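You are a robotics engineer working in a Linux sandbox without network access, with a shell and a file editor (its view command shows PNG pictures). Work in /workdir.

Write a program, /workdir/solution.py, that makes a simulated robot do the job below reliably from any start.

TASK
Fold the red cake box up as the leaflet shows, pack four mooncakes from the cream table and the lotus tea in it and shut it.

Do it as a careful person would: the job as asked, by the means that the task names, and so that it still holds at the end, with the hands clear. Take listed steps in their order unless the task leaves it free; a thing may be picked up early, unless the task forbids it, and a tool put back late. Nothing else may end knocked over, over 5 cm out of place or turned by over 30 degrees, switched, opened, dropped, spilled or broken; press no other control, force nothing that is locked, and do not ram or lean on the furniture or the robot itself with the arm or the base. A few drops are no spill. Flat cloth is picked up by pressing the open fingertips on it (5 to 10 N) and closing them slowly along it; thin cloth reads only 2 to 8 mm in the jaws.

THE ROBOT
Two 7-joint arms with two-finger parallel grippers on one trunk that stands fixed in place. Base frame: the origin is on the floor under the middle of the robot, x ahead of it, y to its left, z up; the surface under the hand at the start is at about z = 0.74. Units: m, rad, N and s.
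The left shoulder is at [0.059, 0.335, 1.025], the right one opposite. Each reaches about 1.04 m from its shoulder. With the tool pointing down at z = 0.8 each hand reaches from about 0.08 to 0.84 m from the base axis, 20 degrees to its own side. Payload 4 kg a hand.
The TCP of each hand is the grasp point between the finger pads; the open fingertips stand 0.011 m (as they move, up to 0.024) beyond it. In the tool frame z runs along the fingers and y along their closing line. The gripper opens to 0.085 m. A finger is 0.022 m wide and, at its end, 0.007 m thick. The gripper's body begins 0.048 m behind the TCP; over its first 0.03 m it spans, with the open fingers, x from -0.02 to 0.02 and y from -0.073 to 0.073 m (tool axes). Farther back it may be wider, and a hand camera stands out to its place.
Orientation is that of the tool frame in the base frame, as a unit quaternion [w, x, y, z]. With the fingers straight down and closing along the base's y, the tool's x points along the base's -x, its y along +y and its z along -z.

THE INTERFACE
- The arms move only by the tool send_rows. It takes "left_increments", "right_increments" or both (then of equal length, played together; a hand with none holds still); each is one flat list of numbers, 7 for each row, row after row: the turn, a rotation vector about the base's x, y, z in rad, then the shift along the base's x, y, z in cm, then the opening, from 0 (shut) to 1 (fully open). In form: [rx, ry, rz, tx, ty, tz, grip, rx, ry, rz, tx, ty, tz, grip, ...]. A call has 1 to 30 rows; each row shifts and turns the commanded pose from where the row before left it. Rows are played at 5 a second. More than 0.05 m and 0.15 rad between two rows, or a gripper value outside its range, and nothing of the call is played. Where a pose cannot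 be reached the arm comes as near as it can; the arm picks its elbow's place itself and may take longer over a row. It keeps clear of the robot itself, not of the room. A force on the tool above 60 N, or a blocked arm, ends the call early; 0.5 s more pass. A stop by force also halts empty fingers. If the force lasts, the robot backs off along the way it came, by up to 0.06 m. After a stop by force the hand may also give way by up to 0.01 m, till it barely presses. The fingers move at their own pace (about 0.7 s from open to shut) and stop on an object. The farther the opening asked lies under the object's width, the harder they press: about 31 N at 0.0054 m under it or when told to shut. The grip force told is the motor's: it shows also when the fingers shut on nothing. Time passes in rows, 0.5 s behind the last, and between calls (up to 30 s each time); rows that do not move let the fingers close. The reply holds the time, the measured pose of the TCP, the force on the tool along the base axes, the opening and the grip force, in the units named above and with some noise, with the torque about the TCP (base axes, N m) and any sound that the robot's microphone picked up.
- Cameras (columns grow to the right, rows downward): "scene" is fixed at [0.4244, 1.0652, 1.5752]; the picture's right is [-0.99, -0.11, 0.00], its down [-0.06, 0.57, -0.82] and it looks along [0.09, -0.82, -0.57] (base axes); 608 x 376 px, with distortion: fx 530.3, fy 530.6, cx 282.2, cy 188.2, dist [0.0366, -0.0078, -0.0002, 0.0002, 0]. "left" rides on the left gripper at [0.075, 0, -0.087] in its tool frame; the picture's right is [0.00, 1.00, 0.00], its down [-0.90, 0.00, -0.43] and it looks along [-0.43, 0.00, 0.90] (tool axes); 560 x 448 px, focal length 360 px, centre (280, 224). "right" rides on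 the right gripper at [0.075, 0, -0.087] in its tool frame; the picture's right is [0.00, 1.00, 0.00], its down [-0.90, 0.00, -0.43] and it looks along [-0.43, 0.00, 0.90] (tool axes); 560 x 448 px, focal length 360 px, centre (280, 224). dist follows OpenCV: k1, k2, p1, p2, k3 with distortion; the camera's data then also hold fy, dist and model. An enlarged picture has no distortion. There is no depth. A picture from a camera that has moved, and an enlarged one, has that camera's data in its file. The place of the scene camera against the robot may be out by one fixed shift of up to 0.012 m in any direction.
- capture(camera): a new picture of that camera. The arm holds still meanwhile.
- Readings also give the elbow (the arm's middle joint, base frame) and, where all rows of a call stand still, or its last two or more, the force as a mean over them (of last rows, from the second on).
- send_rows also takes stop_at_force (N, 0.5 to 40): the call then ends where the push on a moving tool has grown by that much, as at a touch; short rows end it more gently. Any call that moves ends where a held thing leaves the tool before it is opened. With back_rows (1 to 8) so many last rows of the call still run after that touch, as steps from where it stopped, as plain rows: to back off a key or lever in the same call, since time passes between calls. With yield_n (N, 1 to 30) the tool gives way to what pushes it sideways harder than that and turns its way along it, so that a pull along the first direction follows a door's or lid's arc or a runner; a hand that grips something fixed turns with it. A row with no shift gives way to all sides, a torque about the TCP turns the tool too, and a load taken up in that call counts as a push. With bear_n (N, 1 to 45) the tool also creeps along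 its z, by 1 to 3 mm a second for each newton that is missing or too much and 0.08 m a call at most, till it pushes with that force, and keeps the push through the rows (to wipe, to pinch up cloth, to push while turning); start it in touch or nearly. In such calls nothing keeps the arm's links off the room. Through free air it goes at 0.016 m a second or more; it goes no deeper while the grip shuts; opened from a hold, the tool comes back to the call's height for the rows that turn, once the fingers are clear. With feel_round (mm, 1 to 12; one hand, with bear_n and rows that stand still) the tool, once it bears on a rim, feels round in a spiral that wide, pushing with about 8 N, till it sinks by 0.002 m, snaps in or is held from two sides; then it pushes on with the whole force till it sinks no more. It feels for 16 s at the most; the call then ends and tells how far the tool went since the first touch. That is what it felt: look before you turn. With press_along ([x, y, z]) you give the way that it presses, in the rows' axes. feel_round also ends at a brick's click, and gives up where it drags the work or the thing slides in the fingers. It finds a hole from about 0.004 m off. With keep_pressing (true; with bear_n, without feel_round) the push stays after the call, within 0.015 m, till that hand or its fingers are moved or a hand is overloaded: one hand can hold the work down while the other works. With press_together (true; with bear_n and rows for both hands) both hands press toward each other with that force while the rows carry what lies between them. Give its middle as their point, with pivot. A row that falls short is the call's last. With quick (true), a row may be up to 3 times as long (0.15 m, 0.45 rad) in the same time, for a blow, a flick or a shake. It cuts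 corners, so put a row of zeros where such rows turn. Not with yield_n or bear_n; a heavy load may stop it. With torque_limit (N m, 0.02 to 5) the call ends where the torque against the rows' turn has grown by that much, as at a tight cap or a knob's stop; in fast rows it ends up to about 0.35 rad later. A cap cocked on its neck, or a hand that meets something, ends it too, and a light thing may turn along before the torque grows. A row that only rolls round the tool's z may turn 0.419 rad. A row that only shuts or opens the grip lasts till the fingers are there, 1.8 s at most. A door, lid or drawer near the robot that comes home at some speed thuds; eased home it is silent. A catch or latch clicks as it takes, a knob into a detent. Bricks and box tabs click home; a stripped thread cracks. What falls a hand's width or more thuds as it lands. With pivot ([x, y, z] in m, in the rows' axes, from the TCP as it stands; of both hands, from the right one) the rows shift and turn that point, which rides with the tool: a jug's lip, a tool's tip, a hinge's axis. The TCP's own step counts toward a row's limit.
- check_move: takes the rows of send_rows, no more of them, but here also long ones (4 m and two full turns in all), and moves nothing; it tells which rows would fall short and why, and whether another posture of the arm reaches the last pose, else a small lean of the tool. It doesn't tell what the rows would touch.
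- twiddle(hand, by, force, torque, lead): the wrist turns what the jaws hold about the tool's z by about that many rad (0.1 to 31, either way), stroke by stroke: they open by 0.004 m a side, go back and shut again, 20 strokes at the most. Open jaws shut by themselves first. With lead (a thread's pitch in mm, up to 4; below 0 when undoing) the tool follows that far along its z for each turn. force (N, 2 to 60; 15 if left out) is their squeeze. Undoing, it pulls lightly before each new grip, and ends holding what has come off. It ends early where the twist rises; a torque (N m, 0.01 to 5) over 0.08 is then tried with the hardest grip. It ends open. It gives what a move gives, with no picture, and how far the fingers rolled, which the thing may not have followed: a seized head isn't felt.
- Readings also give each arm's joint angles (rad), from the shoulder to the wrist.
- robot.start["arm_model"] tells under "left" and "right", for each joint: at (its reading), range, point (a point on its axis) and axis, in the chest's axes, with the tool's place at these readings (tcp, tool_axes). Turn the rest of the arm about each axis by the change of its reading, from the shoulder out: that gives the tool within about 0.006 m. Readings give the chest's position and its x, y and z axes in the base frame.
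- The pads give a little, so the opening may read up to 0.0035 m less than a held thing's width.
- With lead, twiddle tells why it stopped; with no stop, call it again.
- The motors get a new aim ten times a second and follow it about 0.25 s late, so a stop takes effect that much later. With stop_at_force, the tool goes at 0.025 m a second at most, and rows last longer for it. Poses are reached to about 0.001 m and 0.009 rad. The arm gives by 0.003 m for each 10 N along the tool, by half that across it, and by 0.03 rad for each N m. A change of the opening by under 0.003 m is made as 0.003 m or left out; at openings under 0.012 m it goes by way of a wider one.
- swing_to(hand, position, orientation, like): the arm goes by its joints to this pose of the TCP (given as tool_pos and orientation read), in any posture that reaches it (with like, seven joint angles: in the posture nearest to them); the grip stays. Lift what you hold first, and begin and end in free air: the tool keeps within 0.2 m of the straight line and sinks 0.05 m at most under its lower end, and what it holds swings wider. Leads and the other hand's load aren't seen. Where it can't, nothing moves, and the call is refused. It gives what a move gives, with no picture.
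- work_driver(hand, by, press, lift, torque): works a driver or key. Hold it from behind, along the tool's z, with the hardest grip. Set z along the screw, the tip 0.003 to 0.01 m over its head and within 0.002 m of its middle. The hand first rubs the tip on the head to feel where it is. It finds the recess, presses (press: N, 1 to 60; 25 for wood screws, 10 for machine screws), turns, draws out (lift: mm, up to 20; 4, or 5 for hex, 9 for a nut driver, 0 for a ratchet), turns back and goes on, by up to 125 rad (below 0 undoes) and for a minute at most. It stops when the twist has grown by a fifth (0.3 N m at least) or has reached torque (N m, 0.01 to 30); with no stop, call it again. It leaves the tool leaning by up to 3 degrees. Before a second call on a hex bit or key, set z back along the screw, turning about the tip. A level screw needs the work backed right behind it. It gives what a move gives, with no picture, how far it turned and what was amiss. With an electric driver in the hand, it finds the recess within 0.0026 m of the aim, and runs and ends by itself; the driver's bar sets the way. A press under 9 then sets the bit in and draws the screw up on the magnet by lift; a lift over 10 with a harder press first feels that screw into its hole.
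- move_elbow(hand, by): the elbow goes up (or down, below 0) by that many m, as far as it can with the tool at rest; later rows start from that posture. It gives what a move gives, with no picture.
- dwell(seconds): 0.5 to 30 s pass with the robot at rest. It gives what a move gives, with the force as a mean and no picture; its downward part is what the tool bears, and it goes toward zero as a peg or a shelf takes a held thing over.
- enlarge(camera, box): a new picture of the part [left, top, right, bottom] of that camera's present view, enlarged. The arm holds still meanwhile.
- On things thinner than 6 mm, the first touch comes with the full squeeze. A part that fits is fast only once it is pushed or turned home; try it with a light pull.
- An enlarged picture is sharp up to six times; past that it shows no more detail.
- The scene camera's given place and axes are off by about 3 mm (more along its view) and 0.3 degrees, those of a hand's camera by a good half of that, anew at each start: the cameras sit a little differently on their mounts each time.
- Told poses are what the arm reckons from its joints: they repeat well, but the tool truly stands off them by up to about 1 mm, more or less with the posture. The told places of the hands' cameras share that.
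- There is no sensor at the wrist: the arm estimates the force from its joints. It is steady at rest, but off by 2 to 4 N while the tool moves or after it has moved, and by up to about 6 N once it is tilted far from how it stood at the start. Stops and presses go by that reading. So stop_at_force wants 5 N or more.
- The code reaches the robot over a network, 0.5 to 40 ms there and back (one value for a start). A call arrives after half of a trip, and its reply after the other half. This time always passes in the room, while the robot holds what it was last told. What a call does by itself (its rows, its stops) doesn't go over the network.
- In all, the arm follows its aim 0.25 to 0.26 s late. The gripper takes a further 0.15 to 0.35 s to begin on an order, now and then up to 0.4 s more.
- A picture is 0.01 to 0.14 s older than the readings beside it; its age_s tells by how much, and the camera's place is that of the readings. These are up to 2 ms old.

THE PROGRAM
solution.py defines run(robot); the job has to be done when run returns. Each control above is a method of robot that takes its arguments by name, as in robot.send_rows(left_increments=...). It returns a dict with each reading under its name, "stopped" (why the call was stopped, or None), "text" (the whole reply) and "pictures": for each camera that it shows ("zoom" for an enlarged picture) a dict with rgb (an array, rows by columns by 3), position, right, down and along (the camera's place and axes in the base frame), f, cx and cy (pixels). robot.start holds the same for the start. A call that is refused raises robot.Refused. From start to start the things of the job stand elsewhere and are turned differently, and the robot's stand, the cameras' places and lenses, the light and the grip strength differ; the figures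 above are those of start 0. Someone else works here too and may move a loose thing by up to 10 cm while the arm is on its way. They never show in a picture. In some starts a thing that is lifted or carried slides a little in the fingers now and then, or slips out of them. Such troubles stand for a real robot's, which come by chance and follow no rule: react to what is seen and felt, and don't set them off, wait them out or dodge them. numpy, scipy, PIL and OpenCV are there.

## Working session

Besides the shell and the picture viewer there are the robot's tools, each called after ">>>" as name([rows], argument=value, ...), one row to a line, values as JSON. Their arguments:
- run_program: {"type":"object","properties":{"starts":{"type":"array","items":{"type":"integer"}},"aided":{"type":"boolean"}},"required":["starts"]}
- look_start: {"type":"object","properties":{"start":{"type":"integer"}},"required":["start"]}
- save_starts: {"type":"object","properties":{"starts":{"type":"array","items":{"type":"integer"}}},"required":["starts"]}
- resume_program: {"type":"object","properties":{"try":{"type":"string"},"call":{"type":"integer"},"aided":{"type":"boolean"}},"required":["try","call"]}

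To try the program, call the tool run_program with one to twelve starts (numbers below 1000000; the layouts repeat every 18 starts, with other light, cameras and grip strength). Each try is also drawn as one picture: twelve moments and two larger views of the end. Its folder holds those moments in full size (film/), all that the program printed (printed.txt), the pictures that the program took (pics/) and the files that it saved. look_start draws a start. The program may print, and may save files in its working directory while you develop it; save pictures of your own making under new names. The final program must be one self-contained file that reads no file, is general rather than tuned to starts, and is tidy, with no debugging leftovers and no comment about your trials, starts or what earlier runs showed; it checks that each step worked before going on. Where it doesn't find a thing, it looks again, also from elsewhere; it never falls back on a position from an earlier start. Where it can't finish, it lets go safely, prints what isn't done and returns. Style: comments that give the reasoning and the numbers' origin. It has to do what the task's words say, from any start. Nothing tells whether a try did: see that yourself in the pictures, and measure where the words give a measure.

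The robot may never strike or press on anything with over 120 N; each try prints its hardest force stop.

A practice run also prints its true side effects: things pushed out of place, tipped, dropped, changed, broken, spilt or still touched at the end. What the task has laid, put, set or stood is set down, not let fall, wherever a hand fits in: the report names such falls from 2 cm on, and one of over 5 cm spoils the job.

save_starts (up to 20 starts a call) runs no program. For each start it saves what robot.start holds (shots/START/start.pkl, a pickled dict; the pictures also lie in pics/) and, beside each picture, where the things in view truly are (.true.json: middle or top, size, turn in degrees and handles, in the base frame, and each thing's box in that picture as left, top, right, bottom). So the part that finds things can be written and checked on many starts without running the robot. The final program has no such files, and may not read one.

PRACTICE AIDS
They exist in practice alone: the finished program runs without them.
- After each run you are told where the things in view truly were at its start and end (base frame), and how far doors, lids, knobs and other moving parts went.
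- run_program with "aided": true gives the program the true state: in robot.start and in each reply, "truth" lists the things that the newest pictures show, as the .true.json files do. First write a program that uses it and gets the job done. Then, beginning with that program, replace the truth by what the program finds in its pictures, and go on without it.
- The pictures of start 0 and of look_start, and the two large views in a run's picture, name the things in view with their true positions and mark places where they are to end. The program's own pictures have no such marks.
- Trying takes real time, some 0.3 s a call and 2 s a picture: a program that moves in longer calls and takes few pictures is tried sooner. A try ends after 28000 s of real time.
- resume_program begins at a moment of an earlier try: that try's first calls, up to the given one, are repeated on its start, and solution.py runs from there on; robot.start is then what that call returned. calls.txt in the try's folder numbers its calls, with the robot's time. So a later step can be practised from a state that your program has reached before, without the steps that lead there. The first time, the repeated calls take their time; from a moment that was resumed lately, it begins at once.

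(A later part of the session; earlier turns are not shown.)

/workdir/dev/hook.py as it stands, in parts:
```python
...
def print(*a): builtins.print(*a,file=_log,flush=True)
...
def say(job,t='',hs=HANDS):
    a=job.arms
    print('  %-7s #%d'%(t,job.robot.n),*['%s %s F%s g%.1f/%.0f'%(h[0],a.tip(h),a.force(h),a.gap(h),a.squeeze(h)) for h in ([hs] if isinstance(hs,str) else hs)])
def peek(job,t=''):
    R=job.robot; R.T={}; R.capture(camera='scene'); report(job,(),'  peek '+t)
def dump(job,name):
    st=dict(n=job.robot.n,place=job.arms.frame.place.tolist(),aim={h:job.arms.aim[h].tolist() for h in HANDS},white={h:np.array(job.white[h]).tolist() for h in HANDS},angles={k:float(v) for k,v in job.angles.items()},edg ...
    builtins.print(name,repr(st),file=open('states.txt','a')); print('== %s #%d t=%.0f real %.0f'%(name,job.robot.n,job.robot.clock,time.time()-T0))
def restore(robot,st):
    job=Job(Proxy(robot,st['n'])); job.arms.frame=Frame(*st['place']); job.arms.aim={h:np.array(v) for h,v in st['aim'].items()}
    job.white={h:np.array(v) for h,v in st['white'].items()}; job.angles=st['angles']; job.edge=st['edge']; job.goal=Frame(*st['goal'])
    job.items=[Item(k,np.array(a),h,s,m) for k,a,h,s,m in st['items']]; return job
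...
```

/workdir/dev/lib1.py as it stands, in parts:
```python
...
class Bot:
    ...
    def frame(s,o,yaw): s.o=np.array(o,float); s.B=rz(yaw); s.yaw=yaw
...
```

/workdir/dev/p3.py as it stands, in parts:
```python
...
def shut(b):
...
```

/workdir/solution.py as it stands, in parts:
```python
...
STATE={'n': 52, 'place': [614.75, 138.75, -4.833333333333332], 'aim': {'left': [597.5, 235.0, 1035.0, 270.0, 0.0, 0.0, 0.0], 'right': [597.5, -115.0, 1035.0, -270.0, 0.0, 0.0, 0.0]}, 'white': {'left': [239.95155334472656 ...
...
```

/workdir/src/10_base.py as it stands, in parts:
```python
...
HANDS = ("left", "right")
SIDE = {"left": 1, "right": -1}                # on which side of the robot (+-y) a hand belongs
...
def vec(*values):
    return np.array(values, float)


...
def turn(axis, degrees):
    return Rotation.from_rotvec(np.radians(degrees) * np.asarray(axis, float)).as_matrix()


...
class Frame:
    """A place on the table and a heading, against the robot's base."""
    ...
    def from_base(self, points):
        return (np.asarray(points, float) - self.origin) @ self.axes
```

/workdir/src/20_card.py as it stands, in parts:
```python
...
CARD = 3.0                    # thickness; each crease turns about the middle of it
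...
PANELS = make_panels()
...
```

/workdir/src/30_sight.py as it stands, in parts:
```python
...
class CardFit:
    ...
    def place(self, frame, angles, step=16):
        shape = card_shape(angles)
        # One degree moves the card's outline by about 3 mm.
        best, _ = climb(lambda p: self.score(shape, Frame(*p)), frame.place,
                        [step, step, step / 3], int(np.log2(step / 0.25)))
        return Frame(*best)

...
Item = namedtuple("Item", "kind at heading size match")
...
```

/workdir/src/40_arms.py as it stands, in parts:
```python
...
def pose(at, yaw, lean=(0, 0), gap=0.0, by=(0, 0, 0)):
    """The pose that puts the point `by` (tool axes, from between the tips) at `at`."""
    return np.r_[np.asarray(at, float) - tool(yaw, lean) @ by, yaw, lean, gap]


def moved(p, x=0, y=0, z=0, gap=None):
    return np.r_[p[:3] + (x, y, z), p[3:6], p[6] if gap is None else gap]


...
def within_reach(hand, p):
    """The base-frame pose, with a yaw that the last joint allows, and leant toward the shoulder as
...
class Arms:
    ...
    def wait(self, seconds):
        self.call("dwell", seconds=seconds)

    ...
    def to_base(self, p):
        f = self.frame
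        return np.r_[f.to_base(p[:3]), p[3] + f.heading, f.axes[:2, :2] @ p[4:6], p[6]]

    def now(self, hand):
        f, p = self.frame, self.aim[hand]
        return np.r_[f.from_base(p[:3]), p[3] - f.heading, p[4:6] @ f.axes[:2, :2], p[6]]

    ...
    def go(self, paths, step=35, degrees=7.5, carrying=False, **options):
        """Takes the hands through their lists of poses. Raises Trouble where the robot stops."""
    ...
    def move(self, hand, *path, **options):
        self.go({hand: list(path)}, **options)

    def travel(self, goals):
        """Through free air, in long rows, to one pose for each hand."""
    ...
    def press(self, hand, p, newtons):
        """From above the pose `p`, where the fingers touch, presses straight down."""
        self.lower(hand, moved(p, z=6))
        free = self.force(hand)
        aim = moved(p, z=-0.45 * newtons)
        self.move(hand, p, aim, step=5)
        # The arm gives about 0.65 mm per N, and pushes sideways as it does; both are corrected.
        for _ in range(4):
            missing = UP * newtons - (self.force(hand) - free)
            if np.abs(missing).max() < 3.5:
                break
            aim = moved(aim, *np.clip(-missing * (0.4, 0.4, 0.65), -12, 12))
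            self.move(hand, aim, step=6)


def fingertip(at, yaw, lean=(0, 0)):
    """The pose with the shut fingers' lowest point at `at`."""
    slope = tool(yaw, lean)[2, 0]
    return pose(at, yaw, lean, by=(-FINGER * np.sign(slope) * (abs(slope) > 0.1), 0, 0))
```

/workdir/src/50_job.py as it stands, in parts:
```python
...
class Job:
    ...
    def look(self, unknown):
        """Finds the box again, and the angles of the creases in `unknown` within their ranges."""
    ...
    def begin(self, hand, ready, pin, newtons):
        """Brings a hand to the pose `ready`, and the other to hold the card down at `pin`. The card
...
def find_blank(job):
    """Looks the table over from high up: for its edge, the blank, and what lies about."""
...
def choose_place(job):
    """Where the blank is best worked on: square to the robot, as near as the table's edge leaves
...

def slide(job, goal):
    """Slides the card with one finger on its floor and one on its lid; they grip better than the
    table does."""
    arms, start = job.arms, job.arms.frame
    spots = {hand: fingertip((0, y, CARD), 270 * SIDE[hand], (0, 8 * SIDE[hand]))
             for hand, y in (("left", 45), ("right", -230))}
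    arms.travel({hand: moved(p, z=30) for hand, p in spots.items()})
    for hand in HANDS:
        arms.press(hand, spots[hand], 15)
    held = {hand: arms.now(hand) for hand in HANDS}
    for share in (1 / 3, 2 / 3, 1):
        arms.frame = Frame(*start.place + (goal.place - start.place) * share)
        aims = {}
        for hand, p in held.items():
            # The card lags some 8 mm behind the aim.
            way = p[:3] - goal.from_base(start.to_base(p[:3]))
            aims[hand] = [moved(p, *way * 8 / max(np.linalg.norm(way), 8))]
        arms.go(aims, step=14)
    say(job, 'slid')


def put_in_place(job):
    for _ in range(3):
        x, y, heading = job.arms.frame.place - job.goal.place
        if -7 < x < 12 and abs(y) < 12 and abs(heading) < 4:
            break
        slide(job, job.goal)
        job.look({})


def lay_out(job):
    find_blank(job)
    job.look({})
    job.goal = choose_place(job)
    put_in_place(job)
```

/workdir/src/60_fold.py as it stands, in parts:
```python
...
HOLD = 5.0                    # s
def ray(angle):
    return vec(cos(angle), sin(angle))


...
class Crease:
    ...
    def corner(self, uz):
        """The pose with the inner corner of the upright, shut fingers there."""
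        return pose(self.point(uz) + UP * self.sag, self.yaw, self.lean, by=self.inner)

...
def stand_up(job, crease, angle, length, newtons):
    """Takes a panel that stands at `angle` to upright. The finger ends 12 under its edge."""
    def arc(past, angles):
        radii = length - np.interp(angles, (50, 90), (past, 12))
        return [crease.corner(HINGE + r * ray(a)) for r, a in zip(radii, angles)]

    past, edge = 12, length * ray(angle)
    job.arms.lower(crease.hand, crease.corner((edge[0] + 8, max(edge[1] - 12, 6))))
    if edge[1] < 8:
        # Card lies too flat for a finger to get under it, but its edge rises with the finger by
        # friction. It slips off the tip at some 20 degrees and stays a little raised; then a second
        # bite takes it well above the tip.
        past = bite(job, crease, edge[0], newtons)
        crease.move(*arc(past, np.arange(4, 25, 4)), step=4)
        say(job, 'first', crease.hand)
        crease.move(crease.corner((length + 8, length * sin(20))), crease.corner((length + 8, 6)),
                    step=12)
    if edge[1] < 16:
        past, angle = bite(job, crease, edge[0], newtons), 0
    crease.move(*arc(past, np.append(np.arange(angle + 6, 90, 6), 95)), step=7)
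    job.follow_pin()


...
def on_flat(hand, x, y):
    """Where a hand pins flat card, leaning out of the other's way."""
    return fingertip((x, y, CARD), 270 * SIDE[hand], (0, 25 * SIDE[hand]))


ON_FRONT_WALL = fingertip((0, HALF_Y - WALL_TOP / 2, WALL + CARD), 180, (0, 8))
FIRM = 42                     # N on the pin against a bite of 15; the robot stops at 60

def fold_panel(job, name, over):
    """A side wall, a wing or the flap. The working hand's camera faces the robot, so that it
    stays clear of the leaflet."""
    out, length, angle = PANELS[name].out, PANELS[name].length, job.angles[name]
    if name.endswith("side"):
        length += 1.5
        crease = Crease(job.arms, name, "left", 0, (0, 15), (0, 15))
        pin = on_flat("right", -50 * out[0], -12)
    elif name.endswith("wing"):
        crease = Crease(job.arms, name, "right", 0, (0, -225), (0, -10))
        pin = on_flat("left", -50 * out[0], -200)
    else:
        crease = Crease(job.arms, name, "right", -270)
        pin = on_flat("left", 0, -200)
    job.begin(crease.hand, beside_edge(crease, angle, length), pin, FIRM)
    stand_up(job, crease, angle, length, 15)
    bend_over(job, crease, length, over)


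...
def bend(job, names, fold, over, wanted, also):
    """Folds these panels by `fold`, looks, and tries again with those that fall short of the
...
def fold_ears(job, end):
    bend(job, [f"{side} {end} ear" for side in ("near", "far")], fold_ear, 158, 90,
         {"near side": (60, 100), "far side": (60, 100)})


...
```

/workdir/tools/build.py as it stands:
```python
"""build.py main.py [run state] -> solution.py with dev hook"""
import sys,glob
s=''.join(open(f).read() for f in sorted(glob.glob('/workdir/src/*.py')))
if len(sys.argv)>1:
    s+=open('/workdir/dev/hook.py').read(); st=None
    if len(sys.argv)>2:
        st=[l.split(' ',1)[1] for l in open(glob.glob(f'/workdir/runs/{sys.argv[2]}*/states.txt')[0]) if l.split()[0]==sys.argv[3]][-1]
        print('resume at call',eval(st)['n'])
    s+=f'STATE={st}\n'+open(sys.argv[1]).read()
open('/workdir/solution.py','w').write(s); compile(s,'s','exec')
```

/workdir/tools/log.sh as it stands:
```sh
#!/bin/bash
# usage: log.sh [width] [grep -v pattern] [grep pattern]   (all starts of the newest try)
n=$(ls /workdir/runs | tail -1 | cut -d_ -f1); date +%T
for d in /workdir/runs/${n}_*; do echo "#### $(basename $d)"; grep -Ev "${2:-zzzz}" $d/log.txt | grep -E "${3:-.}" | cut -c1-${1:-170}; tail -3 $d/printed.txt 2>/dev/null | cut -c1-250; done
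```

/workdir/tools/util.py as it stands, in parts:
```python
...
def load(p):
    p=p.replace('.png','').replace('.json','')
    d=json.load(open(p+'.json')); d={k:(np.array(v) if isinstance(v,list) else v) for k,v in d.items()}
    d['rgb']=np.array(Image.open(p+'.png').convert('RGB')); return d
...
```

>>> resume_program(try="047_start7", call=52, aided=true)

```text
start 7: the program ran to its end; ended at 114 s after 52 calls; force stops 0; side effects: none; picture: runs/048_start7/film.png
truly, at the start (base frame, m): red cake box middle [0.641, 0.13, 0.741], turned 166.0 degrees; mooncake middle [0.576, 0.423, 0.753], turned -102.0 degrees; red cake box inside top [0.641, 0.129, 0.743], turned 166.0 degrees; mooncake middle [0.79, -0.306, 0.753], turned -158.0 degrees; mooncake middle [0.719, 0.397, 0.753], turned -74.0 degrees; mooncake middle [0.614, -0.274, 0.753], turned -67.0 degrees; lotus tea middle [0.804, -0.154, 0.754], turned 165.0 degrees; red cake box right front ear middle [0.541, 0.271, 0.741], turned to -0.0 degrees (shut 90.0, open 0.0); red cake box right side middle [0.514, 0.161, 0.741], turned to 0.0 degrees (shut 90.0, open 0.0); red cake box lid flap middle [0.566, -0.178, 0.741], turned to 0.0 degrees (shut 90.0, open 0.0); red cake box front wall middle [0.668, 0.238, 0.741], turned to -0.0 degrees (shut 90.0, open 0.0); red cake box wall top middle [0.674, 0.264, 0.741], turned to -0.0 degrees (shut 90.0, open 0.0); red cake box right back ear middle [0.488, 0.054, 0.741], turned to 0.0 degrees (shut 90.0, open 0.0); red cake box inner wall middle [0.68, 0.291, 0.741], turned to -0.0 degrees (shut 90.0, open 0.0); red cake box lid middle [0.59, -0.08, 0.741], turned to 0.0 degrees (shut 90.0, open 0.0); red cake box right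 lid wing middle [0.472, -0.054, 0.741], turned to 0.0 degrees (shut 90.0, open 0.0)
truly, at the end (base frame, m): red cake box middle [0.623, 0.14, 0.742], turned 175.0 degrees; mooncake middle [0.576, 0.423, 0.753], turned -102.0 degrees; red cake box inside top [0.623, 0.138, 0.743], turned 175.0 degrees; mooncake middle [0.79, -0.306, 0.753], turned -158.0 degrees; mooncake middle [0.719, 0.397, 0.753], turned -74.0 degrees; mooncake middle [0.614, -0.274, 0.753], turned -67.0 degrees; lotus tea middle [0.804, -0.154, 0.754], turned 165.0 degrees; red cake box front wall middle [0.632, 0.25, 0.742], turned to 0.0 degrees (shut 90.0, open 0.0); red cake box lid middle [0.604, -0.075, 0.741], turned to 0.0 degrees (shut 90.0, open 0.0); red cake box wall top middle [0.635, 0.278, 0.742], turned to -0.0 degrees (shut 90.0, open 0.0); red cake box lid flap middle [0.595, -0.176, 0.742], turned to 0.0 degrees (shut 90.0, open 0.0); red cake box inner wall middle [0.637, 0.304, 0.742], turned to -0.0 degrees (shut 90.0, open 0.0); red cake box right lid wing middle [0.483, -0.068, 0.742], turned to 0.1 degrees (shut 90.0, open 0.0); red cake box right front ear middle [0.503, 0.263, 0.742], turned to 0.0 degrees (shut 90.0, open 0.0); red cake box left lid wing middle [0.724, -0.089, 0.742], turned to 0.1 degrees (shut 90.0, open 0.0); red cake box left front ear middle [0.763, 0.241, 0.742], turned to 0.0 degrees (shut 90.0, open 0.0)
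truly, parts that move: red cake box right front ear turns from 90 (shut) to 0 (open) degrees: -0 at the start, -0 to -0 on the way, 0 at the end; red cake box right side turns from 90 (shut) to 0 (open) degrees: 0 at the start, 0 to 0 on the way, 0 at the end; red cake box lid flap turns from 90 (shut) to 0 (open) degrees: 0 at the start, 0 to 0 on the way, 0 at the end; red cake box front wall turns from 90 (shut) to 0 (open) degrees: -0 at the start, -0 to -0 on the way, 0 at the end; red cake box wall top turns from 90 (shut) to 0 (open) degrees: -0 at the start, -0 to -0 on the way, -0 at the end; red cake box right back ear turns from 90 (shut) to 0 (open) degrees: 0 at the start, 0 to 0 on the way, 0 at the end; red cake box inner wall turns from 90 (shut) to 0 (open) degrees: -0 at the start, -0 to -0 on the way, -0 at the end; red cake box lid turns from 90 (shut) to 0 (open) degrees: 0 at the start, 0 to 0 on the way, 0 at the end
```

```bash
cd /workdir; tools/log.sh
```

```text
01:56:31
#### 048_start7
  free    #54 r [49.7 -2.2 13.3] F[0.5 1.5 1.4] g0.0/24
  d0      #55 r [50.2 -2.2  7.7] F[0.3 2.4 1.8] g0.0/19
  d6      #56 r [50.7 -1.6  7.4] F[-1.7 -0.   8.6] g0.0/19
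  d12     #57 r [51.1 -1.3  7.3] F[-3.  -0.7 11.1] g0.0/19
  d16     #58 r [51.9 -0.6  7.1] F[-4.8 -3.  18.4] g0.0/19
  d20     #59 r [52.2 -0.3  7. ] F[-6.2 -4.  22.9] g0.0/19
  d24     #60 r [53.   0.1  7.3] F[-5.7 -4.5 26.6] g0.0/19
  d28     #61 r [53.3  0.4  7.2] F[-8.1 -6.9 31.9] g0.0/19
  d32     #62 r [53.3  0.5  7.3] F[-9.3 -8.  36.2] g0.0/18
  d36     #63 r [53.7  1.1  7. ] F[-10.5  -9.4  40.8] g0.0/19
[ 38.  70.  28.  48. -56.  61. -98.] [0.3761, -0.0919, 1.169]
  free    #67 r [ 0.6 -1.8 13.5] F[0.8 1.5 0.6] g0.0/23
  d0      #68 r [ 1.  -1.6  7.8] F[1.4 3.  0.4] g0.0/20
  d6      #69 r [ 1.5 -1.1  7.7] F[-0.4  0.6  7.7] g0.0/19
  d12     #70 r [ 1.4 -1.   7.4] F[-1.8 -1.1 14. ] g0.0/19
  d16     #71 r [ 1.8 -0.6  7.3] F[-3.2 -2.6 18.7] g0.0/19
  d20     #72 r [ 2.9 -0.1  7.1] F[-3.7 -3.  22. ] g0.0/19
  d24     #73 r [3.3 0.3 7. ] F[-6.3 -5.4 27.7] g0.0/19
  d28     #74 r [3.4 0.4 7. ] F[-7.4 -7.1 32.4] g0.0/19
  d32     #75 r [4.1 1.1 6.8] F[-8.7 -8.2 37.5] g0.0/19
  d36     #76 r [4.1 1.1 6.8] F[-10.4  -9.3  42.3] g0.0/19
[ 42.  64.  26.  62. -58.  54. -93.] [0.3461, -0.081, 1.2069]
  free    #80 r [-48.7  -1.9  14.2] F[1.  2.6 2.6] g0.0/24
  d0      #81 r [-48.8  -1.8   8.2] F[0.4 1.6 1.1] g0.0/24
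  d6      #82 r [-48.4  -1.1   7.4] F[-1.3  0.5  7. ] g0.0/19
  d12     #83 r [-48.2  -0.8   7.3] F[-3.4 -2.1 15.2] g0.0/19
  d16     #84 r [-47.7  -0.7   7.3] F[-5.2 -4.  20.7] g0.0/19
  d20     #85 r [-47.5  -0.6   7.2] F[-6.4 -5.5 25.7] g0.0/19
  d24     #86 r [-47.1  -0.1   6.8] F[-7.8 -6.4 31. ] g0.0/18
  d28     #87 r [-46.8   0.4   6.8] F[-9.1 -7.3 36. ] g0.0/19
  d32     #88 r [-46.5   0.7   7.1] F[-11.1  -9.4  41.5] g0.0/19
  d36     #89 r [-46.    1.2   7.1] F[-11.6 -10.9  46.3] g0.0/19
[ 46.  59.  25.  74. -60.  48. -89.] [0.3168, -0.0741, 1.2382]
  free    #93 l [  49.6 -210.5   13.3] F[-2.6  0.6  0.7] g0.0/21
  d0      #94 l [  49.5 -210.5    7.8] F[-2.5  0.9  0.1] g0.0/21
  d6      #95 l [  50.3 -210.8    7. ] F[-4.7  2.2  5.7] g0.0/18
  d12     #96 l [  50.8 -211.     6.8] F[-7.2  3.7 13.9] g0.0/19
  d16     #97 l [  51.8 -211.5    6.8] F[-7.8  4.3 18.7] g0.0/20
  d20     #98 l [  51.8 -211.5    6.7] F[-10.3   5.6  23.6] g0.0/19
  d24     #99 l [  52.7 -211.9    6.6] F[-11.5   6.8  28.4] g0.0/19
  d28     #100 l [  53.  -212.1    6.5] F[-13.1   7.2  33.1] g0.0/19
  d32     #101 l [  53.2 -212.3    6.6] F[-14.5   8.8  38.4] g0.0/19
  d36     #102 l [  54.1 -212.8    6.4] F[-16.4   9.6  42.6] g0.0/19
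[ 29.  65.  15.  55. -45.  59. -86.] [0.396, 0.1469, 1.1991]
```

```bash
cd /workdir; cat dev/p1.py | head -40; cat dev/crease.py; grep -n "def " dev/p2.py
```

```text
OUT={'left':270,'right':-270}; SY={'left':1,'right':-1}
def pin(b,h,x,y,gap=50,N=28,lean=22):
    ln=(0,SY[h]*lean); R=tool(OUT[h],ln)
    low=(np.sign(-R[2,0])*11,0,0)
    P=pose([x,y,3],OUT[h],ln,gap,low)
    b.over(**{h:up(P,8)},z=75); f0=b.force(h)
    b.go(**{h:[P,up(P,-9)]},step=4)
    Q=up(P,-9)
    for k in range(3):
        e=vec(0,0,N)-(b.force(h)-f0)
        if np.abs(e).max()<3: break
        Q[:3]-=np.clip(e*vec(.4,.4,.65),-10,10); b.go(**{h:[Q.copy()]},step=5)
    b.say('pin %s'%(Q-P)[:3],h); return P
def unpin(b,h,P,z=70):
    b.go(**{h:[up(P,2),up(P,z)]})
def catch(b,h,C,L,g=34,a=8,H=7,z0=0):
    """outer pad on the table, pushed against the card's edge; returns the overdrive (u,z)"""
    def P(u,z): return C.at(u,z,a,g,g/2)
    b.over(**{h:P(L+7,8+z0)},z=60); f0=b.force(h)
    b.go(**{h:[P(L+7,-2.5),P(L+6,-2.5),P(L-5,-2.5)]},step=4); u,z=L-5,-2.5
    for k in range(3):
        F=b.force(h)-f0; Fu,Fz=F@C.u,F[2]; tips(b,h,C,' %.0f %.0f'%(u-L,z))
        if Fu-.4*Fz>H-2: break
        u-=3; z-=np.clip((4-Fz)*.5,-2,2)
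        b.go(**{h:[P(u,z)]},step=3)
    return L-u,z
def break_side(b,sx,top=40,g=34,a=8):
    h='left'
    hold=pin(b,'right',sx*124,-30,gap=0,N=24,lean=20)
    C=Crease((sx*106.5,15),(-sx,0),OUT[h]); L=260 if sx>0 else 258
    d,z=catch(b,h,C,L)
    def P(r,th,z=0): return C.at(r*cos(th),r*sin(th)+z,a,g,g/2)
    b.go(**{h:[P(L-d,th,np.interp(th,[0,3],[z,1])) for th in (1,2,4,7,10,*np.linspace(13,top,8))]},step=14); tips(b,h,C,'top'); b.truth('scene')
    b.dwell(2)
    b.go(**{h:[P(L-d,th,1) for th in np.linspace(top-4,25,4)]},step=18)
    b.go(right=[up(hold,z) for z in (-6,1,4,8,12,20,70)],left=[P(L-d,22),P(L-d,18),P(L-d,13),P(L-3,8),P(L,4),P(L+10,3),P(L+10,3,50)],step=14)
def side(b,h,sx,th0,y=20,top=142,L=47,g=34,a=8,hold=8):
    C=Crease((sx*106.5,y),(sx,0),OUT[h])
    def P(r,th,z=0,a=a): return C.at(r*cos(th)+1.5*sin(th),r*sin(th)+1.5-1.5*cos(th)+z,a,g,g/2)
    b.over(**{h:P(L+7,0,20)},z=60)
class Crease:
    """poses in the plane across a crease: u outward from the hinge, z up, a = lean outward"""
    def __init__(s,hinge,u,yaw): s.H=vec(*hinge,0); s.u=vec(*u,0); s.yaw=yaw
    def at(s,u,z,a,g,side=0,back=0):
        # point given is `side` along the closing line (outward) and `back` up the finger from the tip centre
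        c=vec(cos(a),-sin(a)); f=vec(sin(a),cos(a)); p=vec(u,z)-side*c-back*f
        return pose(s.H+s.u*p[0]+EZ*p[1],s.yaw,s.u[:2]*a,g)
def tips(b,h,C,t):
    g=b.last[h+'_finger_gap']*1000; out=[]
    for k in(-1,1):
        p=b.tip(h,(0,k*(g/2+3.5),-3.5))-C.H; out.append((p@C.u,p[2]-3.5))
    out.sort(); F=b.force(h); tq=b.B.T@np.array(b.last[h+'_wrist_torque'])
    print('%-8s in(%.1f %.1f) out(%.1f %.1f) g%.1f/%.0f Fu%.1f Fz%.1f tq%.2f'%(t,out[0][0]+3.5,out[0][1],out[1][0]-3.5,out[1][1],g,b.last[h+'_finger_force'],F@C.u,F[2],tq@np.cross(C.u,EZ)))
1:def shut_at(C,p,n,a):
7:def front_up(b,th0,h='left',L=100):
9:    def W(th,r,out=0,a=a):
12:    def E(th,out=0): return C.at((L-3)*cos(th)+out,1.5+(L-3)*sin(th),a,0,-13,deep)
15:    def R(ph,r=34,over=5):
21:def roll(b,h='left',r=37):
24:    def Q(A,S,over=3,g=None):
```

```bash
cd /workdir; python3 - <<'E'
import re
def sub(f,a,b):
    s=open(f).read(); assert s.count(a)==1,(f,a,s.count(a)); open(f,'w').write(s.replace(a,b))
sub('src/40_arms.py','''            aim = moved(aim, *np.clip(-missing * (0.4, 0.4, 0.65), -12, 12))
''','''            aim = moved(aim, *np.clip(-missing * (0.4, 0.4, 0.65), -12, 12))
            aim[2] = max(aim[2], p[2] - 32)        # some 40 off its aim, an arm counts as blocked
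''')
s=open('src/50_job.py').read()
i=s.index('def slide(job, goal)'); j=s.index('def lay_out')
s=s[:i]+'''def slide(job, goal):
    """Slides the card with a finger near each of its ends. They grip only a little better than the
    table does (0.6 against 0.4), so to turn it they need all the lever that there is."""
    arms, start = job.arms, job.arms.frame
    ends = {"left": 163 if job.angles["front wall"] < 8 else 35,
            "right": -316 if job.angles["flap"] < 8 else -265}
    spots = {hand: fingertip((0, y, CARD), 270 * SIDE[hand], (0, 8 * SIDE[hand]))
             for hand, y in ends.items()}
    arms.travel({hand: moved(p, z=30) for hand, p in spots.items()})
    for hand in HANDS:
        arms.press(hand, spots[hand], 14)
    held = {hand: arms.now(hand) for hand in HANDS}
    for share in (1 / 3, 2 / 3, 1):
        arms.frame = Frame(*start.place + (goal.place - start.place) * share)
        aims = {}
        for hand, p in held.items():
            # The arm's give leaves the card some 6 behind the aim.
            way = p[:3] - goal.from_base(start.to_base(p[:3]))
            aims[hand] = [moved(p, *way * 6 / max(np.linalg.norm(way), 6))]
        arms.go(aims, step=14)
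    say(job, 'slid')


def put_in_place(job):
    """Slides the box to where it is worked on, if it has left that place or a cake has come near."""
    job.goal = choose_place(job)
    for _ in range(4):
        x, y, heading = job.arms.frame.place - job.goal.place
        if -7 < x < 14 and abs(y) < 14 and abs(heading) < 5:
            break
        slide(job, job.goal)
        job.look({})


def lay_out(job):
    find_blank(job)
    job.look({})
    put_in_place(job)


'''
open('src/50_job.py','w').write(s)
sub('src/60_fold.py','''(0, -225), (0, -10))
        pin = on_flat("left", -50 * out[0], -200)''','''(0, -242), (0, -15))
        pin = on_flat("left", -30 * out[0], -215)''')
sub('src/60_fold.py','on_flat("left", 0, -200)','on_flat("left", 0, -185)')
sub('src/60_fold.py','FIRM = 42 ','FIRM = 36 ')
s=open('src/60_fold.py').read()
s+='''def fold_lid_flaps(job):
    """The wings end just past upright, so that they drop inside the walls. The flap is left at 69:
    its spring against the front wall is all that holds the lid shut."""
    for name, over, wanted in (("near wing", 155, 93), ("far wing", 155, 93), ("flap", 116, 69)):
        bend(job, [name], fold_panel, over, wanted, {})


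def swing_back_wall(job):
    """The right hand takes the near wing and swings lid and back wall up by it, as one plate."""
    arms, hinge = job.arms, PANELS["back wall"].hinge
    start = job.angles["back wall"]

    def on_wing(angle, gap=0, back=0):
        # The hand turns less than the lid, as it would lie on the box otherwise; the card swivels
        # between the pads.
        at = hinge + turn((1, 0, 0), -angle) @ (vec(-100, -184.5, 15.5) - hinge)
        return pose(at, -90, (0, -30 + 0.64 * angle), gap, by=(0, 0, back))

    job.begin("right", moved(on_wing(start, 32, 38), z=30), fingertip((45, 20, CARD), 270, (0, 20)),
              27)
    arms.move("right", on_wing(start, 32, 38), on_wing(start, 32), *[on_wing(start)] * 4, step=15)
    say(job, 'grip')
    arms.move("right", *map(on_wing, np.linspace(start, 78, 9)), step=10)
    say(job, 'top'); peek(job)
    arms.wait(HOLD)
    arms.move("right", *map(on_wing, (70, 60, 50, 45)), *[on_wing(45, 32)] * 3,
              on_wing(45, 32, 45), step=12)


'''
open('src/60_fold.py','w').write(s)
E
cat > dev/m3.py <<'E'
def run(robot):
    job=restore(robot,STATE)
    try:
        fold_ears(job,'back'); dump(job,'bears')
        fold_lid_flaps(job); dump(job,'flaps')
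        swing_back_wall(job); job.look({'back wall':(0,70),'lid':(-20,30)}); dump(job,'back')
    except Trouble as e:
        print('TROUBLE',e); say(job); peek(job)
E
python3 tools/build.py dev/m3.py 047_start4 seated
```

```text
resume at call 163
```

>>> resume_program(try="047_start4", call=163, aided=true)

```text
start 4: the program ran to its end; ended at 500 s after 109 calls; force stops 0; side effects: cake box is still touched; cake box right dust is still touched; picture: runs/049_start4/film.png
truly, at the start (base frame, m): red cake box middle [0.594, 0.08, 0.741], turned 148.0 degrees; mooncake middle [0.439, 0.343, 0.753], turned -73.0 degrees; red cake box inside top [0.594, 0.079, 0.743], turned 148.0 degrees; mooncake middle [0.855, -0.206, 0.753], turned -147.0 degrees; mooncake middle [0.713, -0.195, 0.753], turned 132.0 degrees; mooncake middle [0.71, 0.326, 0.753], turned -102.0 degrees; lotus tea middle [0.822, -0.33, 0.754], turned 105.0 degrees; red cake box right front ear middle [0.545, 0.245, 0.741], turned to -0.0 degrees (shut 90.0, open 0.0); red cake box right side middle [0.484, 0.15, 0.741], turned to 0.0 degrees (shut 90.0, open 0.0); red cake box front wall middle [0.654, 0.174, 0.741], turned to -0.0 degrees (shut 90.0, open 0.0); red cake box wall top middle [0.669, 0.197, 0.741], turned to -0.0 degrees (shut 90.0, open 0.0); red cake box right back ear middle [0.425, 0.057, 0.741], turned to 0.0 degrees (shut 90.0, open 0.0); red cake box inner wall middle [0.683, 0.22, 0.741], turned to -0.0 degrees (shut 90.0, open 0.0); red cake box back wall middle [0.535, -0.013, 0.741], turned to -0.0 degrees (shut 90.0, open 0.0); red cake box right lid wing middle [0.375, -0.04, 0.741], turned to 0.0 degrees (shut 90.0, open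 0.0); red cake box left front ear middle [0.765, 0.105, 0.741], turned to -0.0 degrees (shut 90.0, open 0.0)
truly, at the end (base frame, m): red cake box middle [0.563, 0.126, 0.741], turned 177.0 degrees; mooncake middle [0.439, 0.343, 0.753], turned -73.0 degrees; red cake box inside top [0.563, 0.124, 0.743], turned 177.0 degrees; mooncake middle [0.855, -0.206, 0.753], turned -147.0 degrees; mooncake middle [0.713, -0.195, 0.753], turned 132.0 degrees; mooncake middle [0.71, 0.326, 0.753], turned -102.0 degrees; lotus tea middle [0.822, -0.33, 0.754], turned 105.0 degrees; red cake box right lid wing middle [0.455, 0.008, 0.871], turned to 89.2 degrees (shut 90.0, open 0.0); red cake box left side middle [0.67, 0.121, 0.766], turned to 88.9 degrees (shut 90.0, open 0.0); red cake box inner wall middle [0.566, 0.206, 0.767], turned to 95.6 degrees (shut 90.0, open 0.0); red cake box wall top middle [0.567, 0.21, 0.79], turned to 83.5 degrees (shut 90.0, open 0.0); red cake box front wall middle [0.567, 0.213, 0.766], turned to 89.4 degrees (shut 90.0, open 0.0); red cake box right back ear middle [0.479, 0.046, 0.766], turned to 89.6 degrees (shut 90.0, open 0.0); red cake box left back ear middle [0.639, 0.039, 0.766], turned to 90.3 degrees (shut 90.0, open 0.0); red cake box lid middle [0.557, -0.012, 0.86], turned to -13.3 degrees (shut 90.0, open 0.0); red cake box back wall middle [0.559, 0.033, 0.765], turned to 74.9 degrees (shut 90.0, open 0.0)
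truly, parts that move: red cake box right front ear turns from 90 (shut) to 0 (open) degrees: -0 at the start, -18.9 to 151.5 on the way, 89.6 at the end; red cake box right side turns from 90 (shut) to 0 (open) degrees: 0 at the start, 0 to 142.9 on the way, 88.9 at the end; red cake box front wall turns from 90 (shut) to 0 (open) degrees: -0 at the start, -0 to 93.9 on the way, 89.4 at the end; red cake box wall top turns from 90 (shut) to 0 (open) degrees: -0 at the start, -0 to 96.3 on the way, 83.5 at the end; red cake box right back ear turns from 90 (shut) to 0 (open) degrees: 0 at the start, -18.8 to 153.8 on the way, 89.6 at the end; red cake box inner wall turns from 90 (shut) to 0 (open) degrees: -0 at the start, -0 to 108.7 on the way, 95.6 at the end; red cake box back wall turns from 90 (shut) to 0 (open) degrees: -0 at the start, -0 to 74.9 on the way, 74.9 at the end; red cake box right lid wing turns from 90 (shut) to 0 (open) degrees: 0 at the start, 0 to 153.7 on the way, 89.2 at the end
```

```bash
cd /workdir; tools/log.sh
```

```text
02:14:40
#### 049_start4
  ear     #169 l [ 0.8 83.3 50.5] F[-1.7  2.  20.7] g0.0/24 r [-74.8 -53.   21.7] F[0.8 0.8 0.3] g0.0/18
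  ear     #174 l [ 0.9 83.3 50.5] F[-1.6  2.1 20.9] g0.0/25 r [ 76.4 -53.6  22. ] F[-1.7  0.7 -1.2] g0.0/19
look #180 t=322 p2 [554.9 119.5  -0.8] err[-1.1 -1.5  0.2] (wt 84) (iw 96) fs=86/89 fbe=92/? ns=90/89 nbe=90/?
== bears #180 t=322 real 542
   bite [26.2 -1.3] [37.2 -0.3] [17.2  8.2] [  31.8 -225.     7. ] [ 1.3  2.1 35.2]
  first   #190 r [-149.  -243.6   11.6] F[-15.6  -0.   -2. ] g0.0/24
   bite [27.  -1.2] [40.  -0.5] [17.3  7. ] [  29.  -225.     7.1] [ 3.9  0.8 34.5]
   over 155 aim 159 is 158.2 [-26.3  12.1] [-1.3  1.6  0.2] [561.2 119.1  -0.8]
look #201 t=364 p4 [556.1 119.8  -0.2] err[-1.9 -1.2 -0.2] (wt 84) (iw 96) nw=-5/?
   bite [27.5 -1.5] [37.1 -0.4] [16.3  4.9] [  32.3 -224.5    6.9] [-0.4  2.4 35.3]
  first   #211 r [-148.8 -243.3   13.9] F[-12.8  -0.4  -0.4] g0.0/24
   bite [27.6 -0.8] [39.7 -0.2] [17.1  5.4] [  29.5 -224.5    6.9] [ 1.2  1.9 34.2]
   over 155 aim 159 is 154.6 [-26.6  14.3] [-3.   0.7  3.5] [561.  120.   -0.2]
   off [('right', array([ 1.4, -1.9,  1.3]))]
look #223 t=405 p6 [558.7 120.   -0.2] err[-1.3 -1.  -0.2] (wt 84) (iw 96) nw=91/90
   bite [32.2 -2. ] [40.8  0.4] [15.8  0.1] [ -27.7 -224.6    6.8] [-3.   2.  36.6]
  first   #232 r [ 142.4 -241.8   16.3] F[ 0.1  1.6 -0.5] g0.0/18
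   bite [32.2 -2. ] [39.8  1.4] [14.6  1.3] [ -28.4 -224.6    6.8] [-3.5  2.4 38. ]
   over 155 aim 159 is 154.0 [-26.3  14.5] [-0.2  1.1  5.2] [557.8 119.1  -0.2]
look #242 t=446 p8 [559.2 120.   -0.7] err[-2.8 -0.   0.3] (wt 84) (iw 96) fw=89/90
   bite [25.9 -1.5] [39.5 -0.6] [16.1  3.7] [   2.5 -194.5    6.9] [-2.   2.8 33.9]
  first   #252 r [   0.3 -345.    10.9] F[  0.6 -14.7  -1.5] g0.0/24
   bite [26.9 -1.4] [39.3 -0.4] [15.5  3.6] [   2.5 -194.5    6.7] [-2.2  4.  34.3]
   over 116 aim 120 is 113.8 [-10.2  26.8] [-0.7 -3.5  3. ] [559.9 121.8  -0.7]
   over 116 aim 123 is 116.5 [-11.6  26.6] [ 0.  -3.5  3.2] [559.9 121.8  -0.7]
look #264 t=484 p10 [561.4 120.3  -1.1] err[-0.6 -2.7 -0.1] (wt 84) (iw 96) f=70/67
== flaps #264 t=484 real 793
  grip    #270 l [45.7 10.5  6. ] F[-1.8  0.4 25.6] g0.0/24 r [-100.9 -183.7   15.1] F[0.7 0.8 0. ] g2.9/28
   !! #271 t=500.1 ['right hand out of reach, approached as far as the arm can: row 17 (row 17: the arm would meet the other arm; short by 0.007 m and 0.035 rad)']
TROUBLE a pose was out of reach
          #271 l [46.6 12.4  6.1] F[-0.6  2.7 24.5] g0.0/24 r [-103.9 -101.3   99.9] F[-4.  -6.5 -3.3] g3.1/28
  peek  #272 t=500 p11 [561.4 120.3  -1.1] err[-1.6 -5.7  1.9] (wt 84) (iw 96) (bw 75) (l -13)
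```

```bash
cd /workdir; python3 - <<'E'
def sub(f,a,b):
    s=open(f).read(); assert s.count(a)==1,(f,a,s.count(a)); open(f,'w').write(s.replace(a,b))
sub('src/60_fold.py','''        crease.move(*arc(past, np.arange(4, 25, 4)), step=4)
''','''        crease.move(*[crease.corner(length * ray(a) - (past, 0)) for a in range(3, 25, 3)], step=5)
''')
sub('src/60_fold.py','("near wing", 155, 93), ("far wing", 155, 93)','("near wing", 160, 94), ("far wing", 160, 94)')
sub('src/60_fold.py','fingertip((45, 20, CARD), 270, (0, 20)),\n              27)','on_flat("left", 60, 20), 27)')
E
cat > /tmp/t4.py <<'E'
import glob,pickle,types,time
exec(''.join(open(f).read() for f in sorted(glob.glob('/workdir/src/*.py'))))
np.set_printoptions(precision=0,suppress=True,linewidth=200)
L=pickle.load(open('/tmp/lay.pkl','rb'))
print(L[0])
for k,l in L.items():
    e=l['edge'] or 320
    j=types.SimpleNamespace(edge=e,arms=types.SimpleNamespace(frame=Frame(*l['box'])),items=[Item('c',vec(*c[:2]),0,0,0) for c in l['cakes']+l['tea']])
    g=choose_place(j); s=''
    for c in sorted(l['cakes'],key=lambda c:-c[1])+l['tea']:
        p=g.from_base([*c[:2],740]); h='left' if p[1]>0 else 'right'
        ln=within_reach(h,pose((c[0],c[1],745),180*SIDE[h],gap=74))[4:6]
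        s+=' %s%s'%(p[:2],'/%.0f'%np.hypot(*ln) if ln.any() else '')
    print(k,e,g.place[:2],s)
E
python3 /tmp/t4.py; ls shots | head -30; head -c 1500 shots/0/pics/000_scene.true.json
```

```text
{'edge': np.float64(318.5), 'box': (470.0, -36.0, -2.0), 'cakes': [(596, 363), (463, 234), (672, -312), (484, -451)], 'tea': [(708, -171, -85.0)]}
0 318.5 [508.   0.]  [ 88. 363.] [-46. 234.] [ 164. -312.] [ -24. -451.] [ 200. -171.]
1 315.5 [496.  70.]  [  4. 271.] [-92. 242.] [ 232. -418.] [  66. -468.] [ 172. -294.]
2 319.5 [500.  60.]  [ 30. 314.] [-118.  228.] [  94. -380.] [ -24. -427.] [ 264. -471.]
3 319.5 [500.  40.]  [-40. 299.] [ 80. 262.] [ -22. -418.] [ 118. -451.] [ 250. -297.]
4 368.5 [558. 120.]  [-120.  223.] [152. 206.] [ 154. -315.] [ 296. -326.]/15 [ 264. -450.]/7
5 419.5 [600.  60.]  [-26. 319.] [102. 253.] [  56. -411.] [ -90. -418.] [ 148. -323.]
6 367.5 [548.  40.]  [ 20. 326.] [-96. 316.] [ -36. -410.] [ 292. -460.]/12 [ 222. -162.]/4
7 417.5 [598. 140.]  [-22. 283.] [122. 257.] [  16. -414.] [ 192. -446.]/2 [ 206. -294.]/8
8 321.5 [502. 130.]  [100. 290.] [-110.  230.] [ 124. -473.] [  28. -478.] [ 124. -338.]
9 320 [500.  90.]  [-82. 257.] [152. 247.] [ 383. -384.]/19 [   0. -419.] [ 225. -171.]
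10 369.5 [550. 130.]  [-126.  257.] [144. 187.] [ 128. -415.] [  98. -531.] [ 300. -365.]/14
11 320 [500.  40.]  [-101.  257.] [ 55. 251.] [ 224. -368.] [  42. -444.] [ 267. -486.]
12 320 [500.  50.]  [-103.  315.] [-21. 305.] [  95. -384.] [ -17. -420.] [ 182. -406.]
13 321.5 [502.  60.]  [-84. 393.] [174. 291.] [ 322. -269.]/10 [ 114. -371.] [ 240. -212.]
14 320 [500.  50.]  [-46. 403.] [ 77. 394.] [ 198. -168.] [  97. -378.] [ 313. -295.]/7
15 323.5 [504.  70.]  [116. 266.] [-18. 260.] [  70. -439.] [ -98. -440.] [ 190. -262.]
16 320 [500.  20.]  [-73. 263.] [ 52. 236.] [ 236. -322.] [ 224. -439.] [ 308. -248.]/6
17 320 [500.  40.]  [232. 353.] [-60. 282.] [ 283. -346.]/0 [ 128. -439.] [ 270. -227.]/1
0
1
10
11
12
13
14
15
16
17
2
3
4
5
6
7
8
9
{"time_s": 0.0, "things": [{"name": "red cake box", "centre": [0.47, -0.036, 0.741], "size": [0.213, 0.173, 0.003], "yaw": 178.0, "tilt": 0, "foot_top_z": [0.74, 0.743], "box": [263, 185, 353, 231]}, {"name": "mooncake", "centre": [0.672, -0.312, 0.753], "size": [0.052, 0.052, 0.027], "yaw": 13.0, "tilt": 0, "foot_top_z": [0.74, 0.767], "box": [241, 138, 258, 153]}, {"name": "red cake box inside", "top": [0.47, -0.038, 0.743], "size": [0.186, 0.136], "yaw": 178.0}, {"name": "mooncake", "centre": [0.484, -0.451, 0.753], "size": [0.052, 0.052, 0.027], "yaw": -40.0, "tilt": 0, "foot_top_z": [0.74, 0.767], "box": [306, 120, 322, 135]}, {"name": "mooncake", "centre": [0.463, 0.234, 0.753], "size": [0.052, 0.052, 0.027], "yaw": -55.0, "tilt": 0, "foot_top_z": [0.74, 0.767], "box": [294, 265, 318, 290]}, {"name": "mooncake", "centre": [0.596, 0.363, 0.753], "size": [0.052, 0.052, 0.027], "yaw": -36.0, "tilt": 0, "foot_top_z": [0.74, 0.767], "box": [222, 304, 248, 332]}, {"name": "lotus tea", "centre": [0.708, -0.171, 0.754], "size": [0.05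, 0.04, 0.028], "yaw": -85.0, "tilt": 0, "foot_top_z": [0.74, 0.768], "box": [222, 161, 238, 179]}, {"name": "red cake box left lid wing", "centre": [0.583, -0.26, 0.741], "handles": [[0.596, -0.271, 0.741]], "moves": "turns", "axis": [-0.04, -1.0, 0.0], "pivot": [0.564, -0.256, 0.741], "now": 0.0, "shut_open": [90.0, 0.0], "box": [268, 148, 280, 175]}, {"name": "red cake box lid", "centre": [0.462, -0.252, 0.741], "moves": "turns", "axis": [-1.0, 0
```

View /workdir/runs/049_start4/film.png

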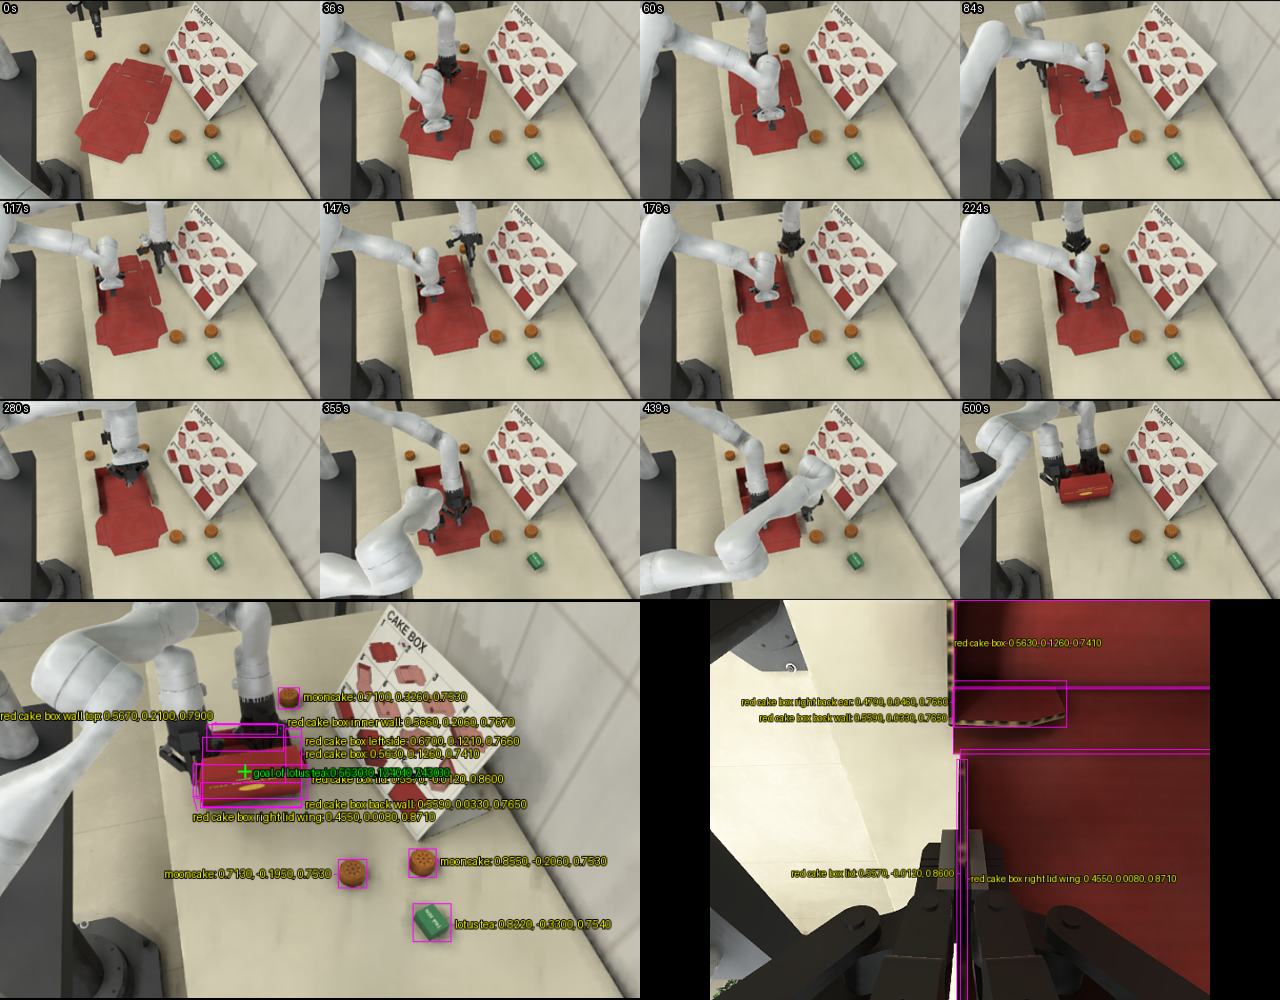

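```bash
cd /workdir; ls pics runs | head -30; ls runs/00[1-4]*/pics | head -40; ls /tmp/*.png
```

```text
pics:

runs:
002_start14
003_start17
004_start17
005_start17
006_start17
007_start17
008_start17
009_start17
010_start17
011_start17
012_start17
013_start0
014_start0
015_start0
016_start17
017_start17
018_start17
019_start11
020_start11
021_start11
022_start11
023_start11
024_start11
025_start11
026_start11
027_start11
028_start11
runs/002_start14/pics:
000_left.json
000_left.png
000_right.json
000_right.png
000_scene.json
000_scene.png
001_zoom.json
001_zoom.png
005_left.json
005_left.png
006_zoom.json
006_zoom.png
007_zoom.json
007_zoom.png
008_zoom.json
008_zoom.png
009_zoom.json
009_zoom.png
010_zoom.json
010_zoom.png
011_zoom.json
011_zoom.png
012_zoom.json
012_zoom.png
013_zoom.json
013_zoom.png
014_zoom.json
014_zoom.png

runs/003_start17/pics:
000_left.json
000_left.png
000_right.json
000_right.png
000_scene.json
000_scene.png

runs/004_start17/pics:
000_left.jsonls: cannot access '/tmp/*.png': No such file or directory
```

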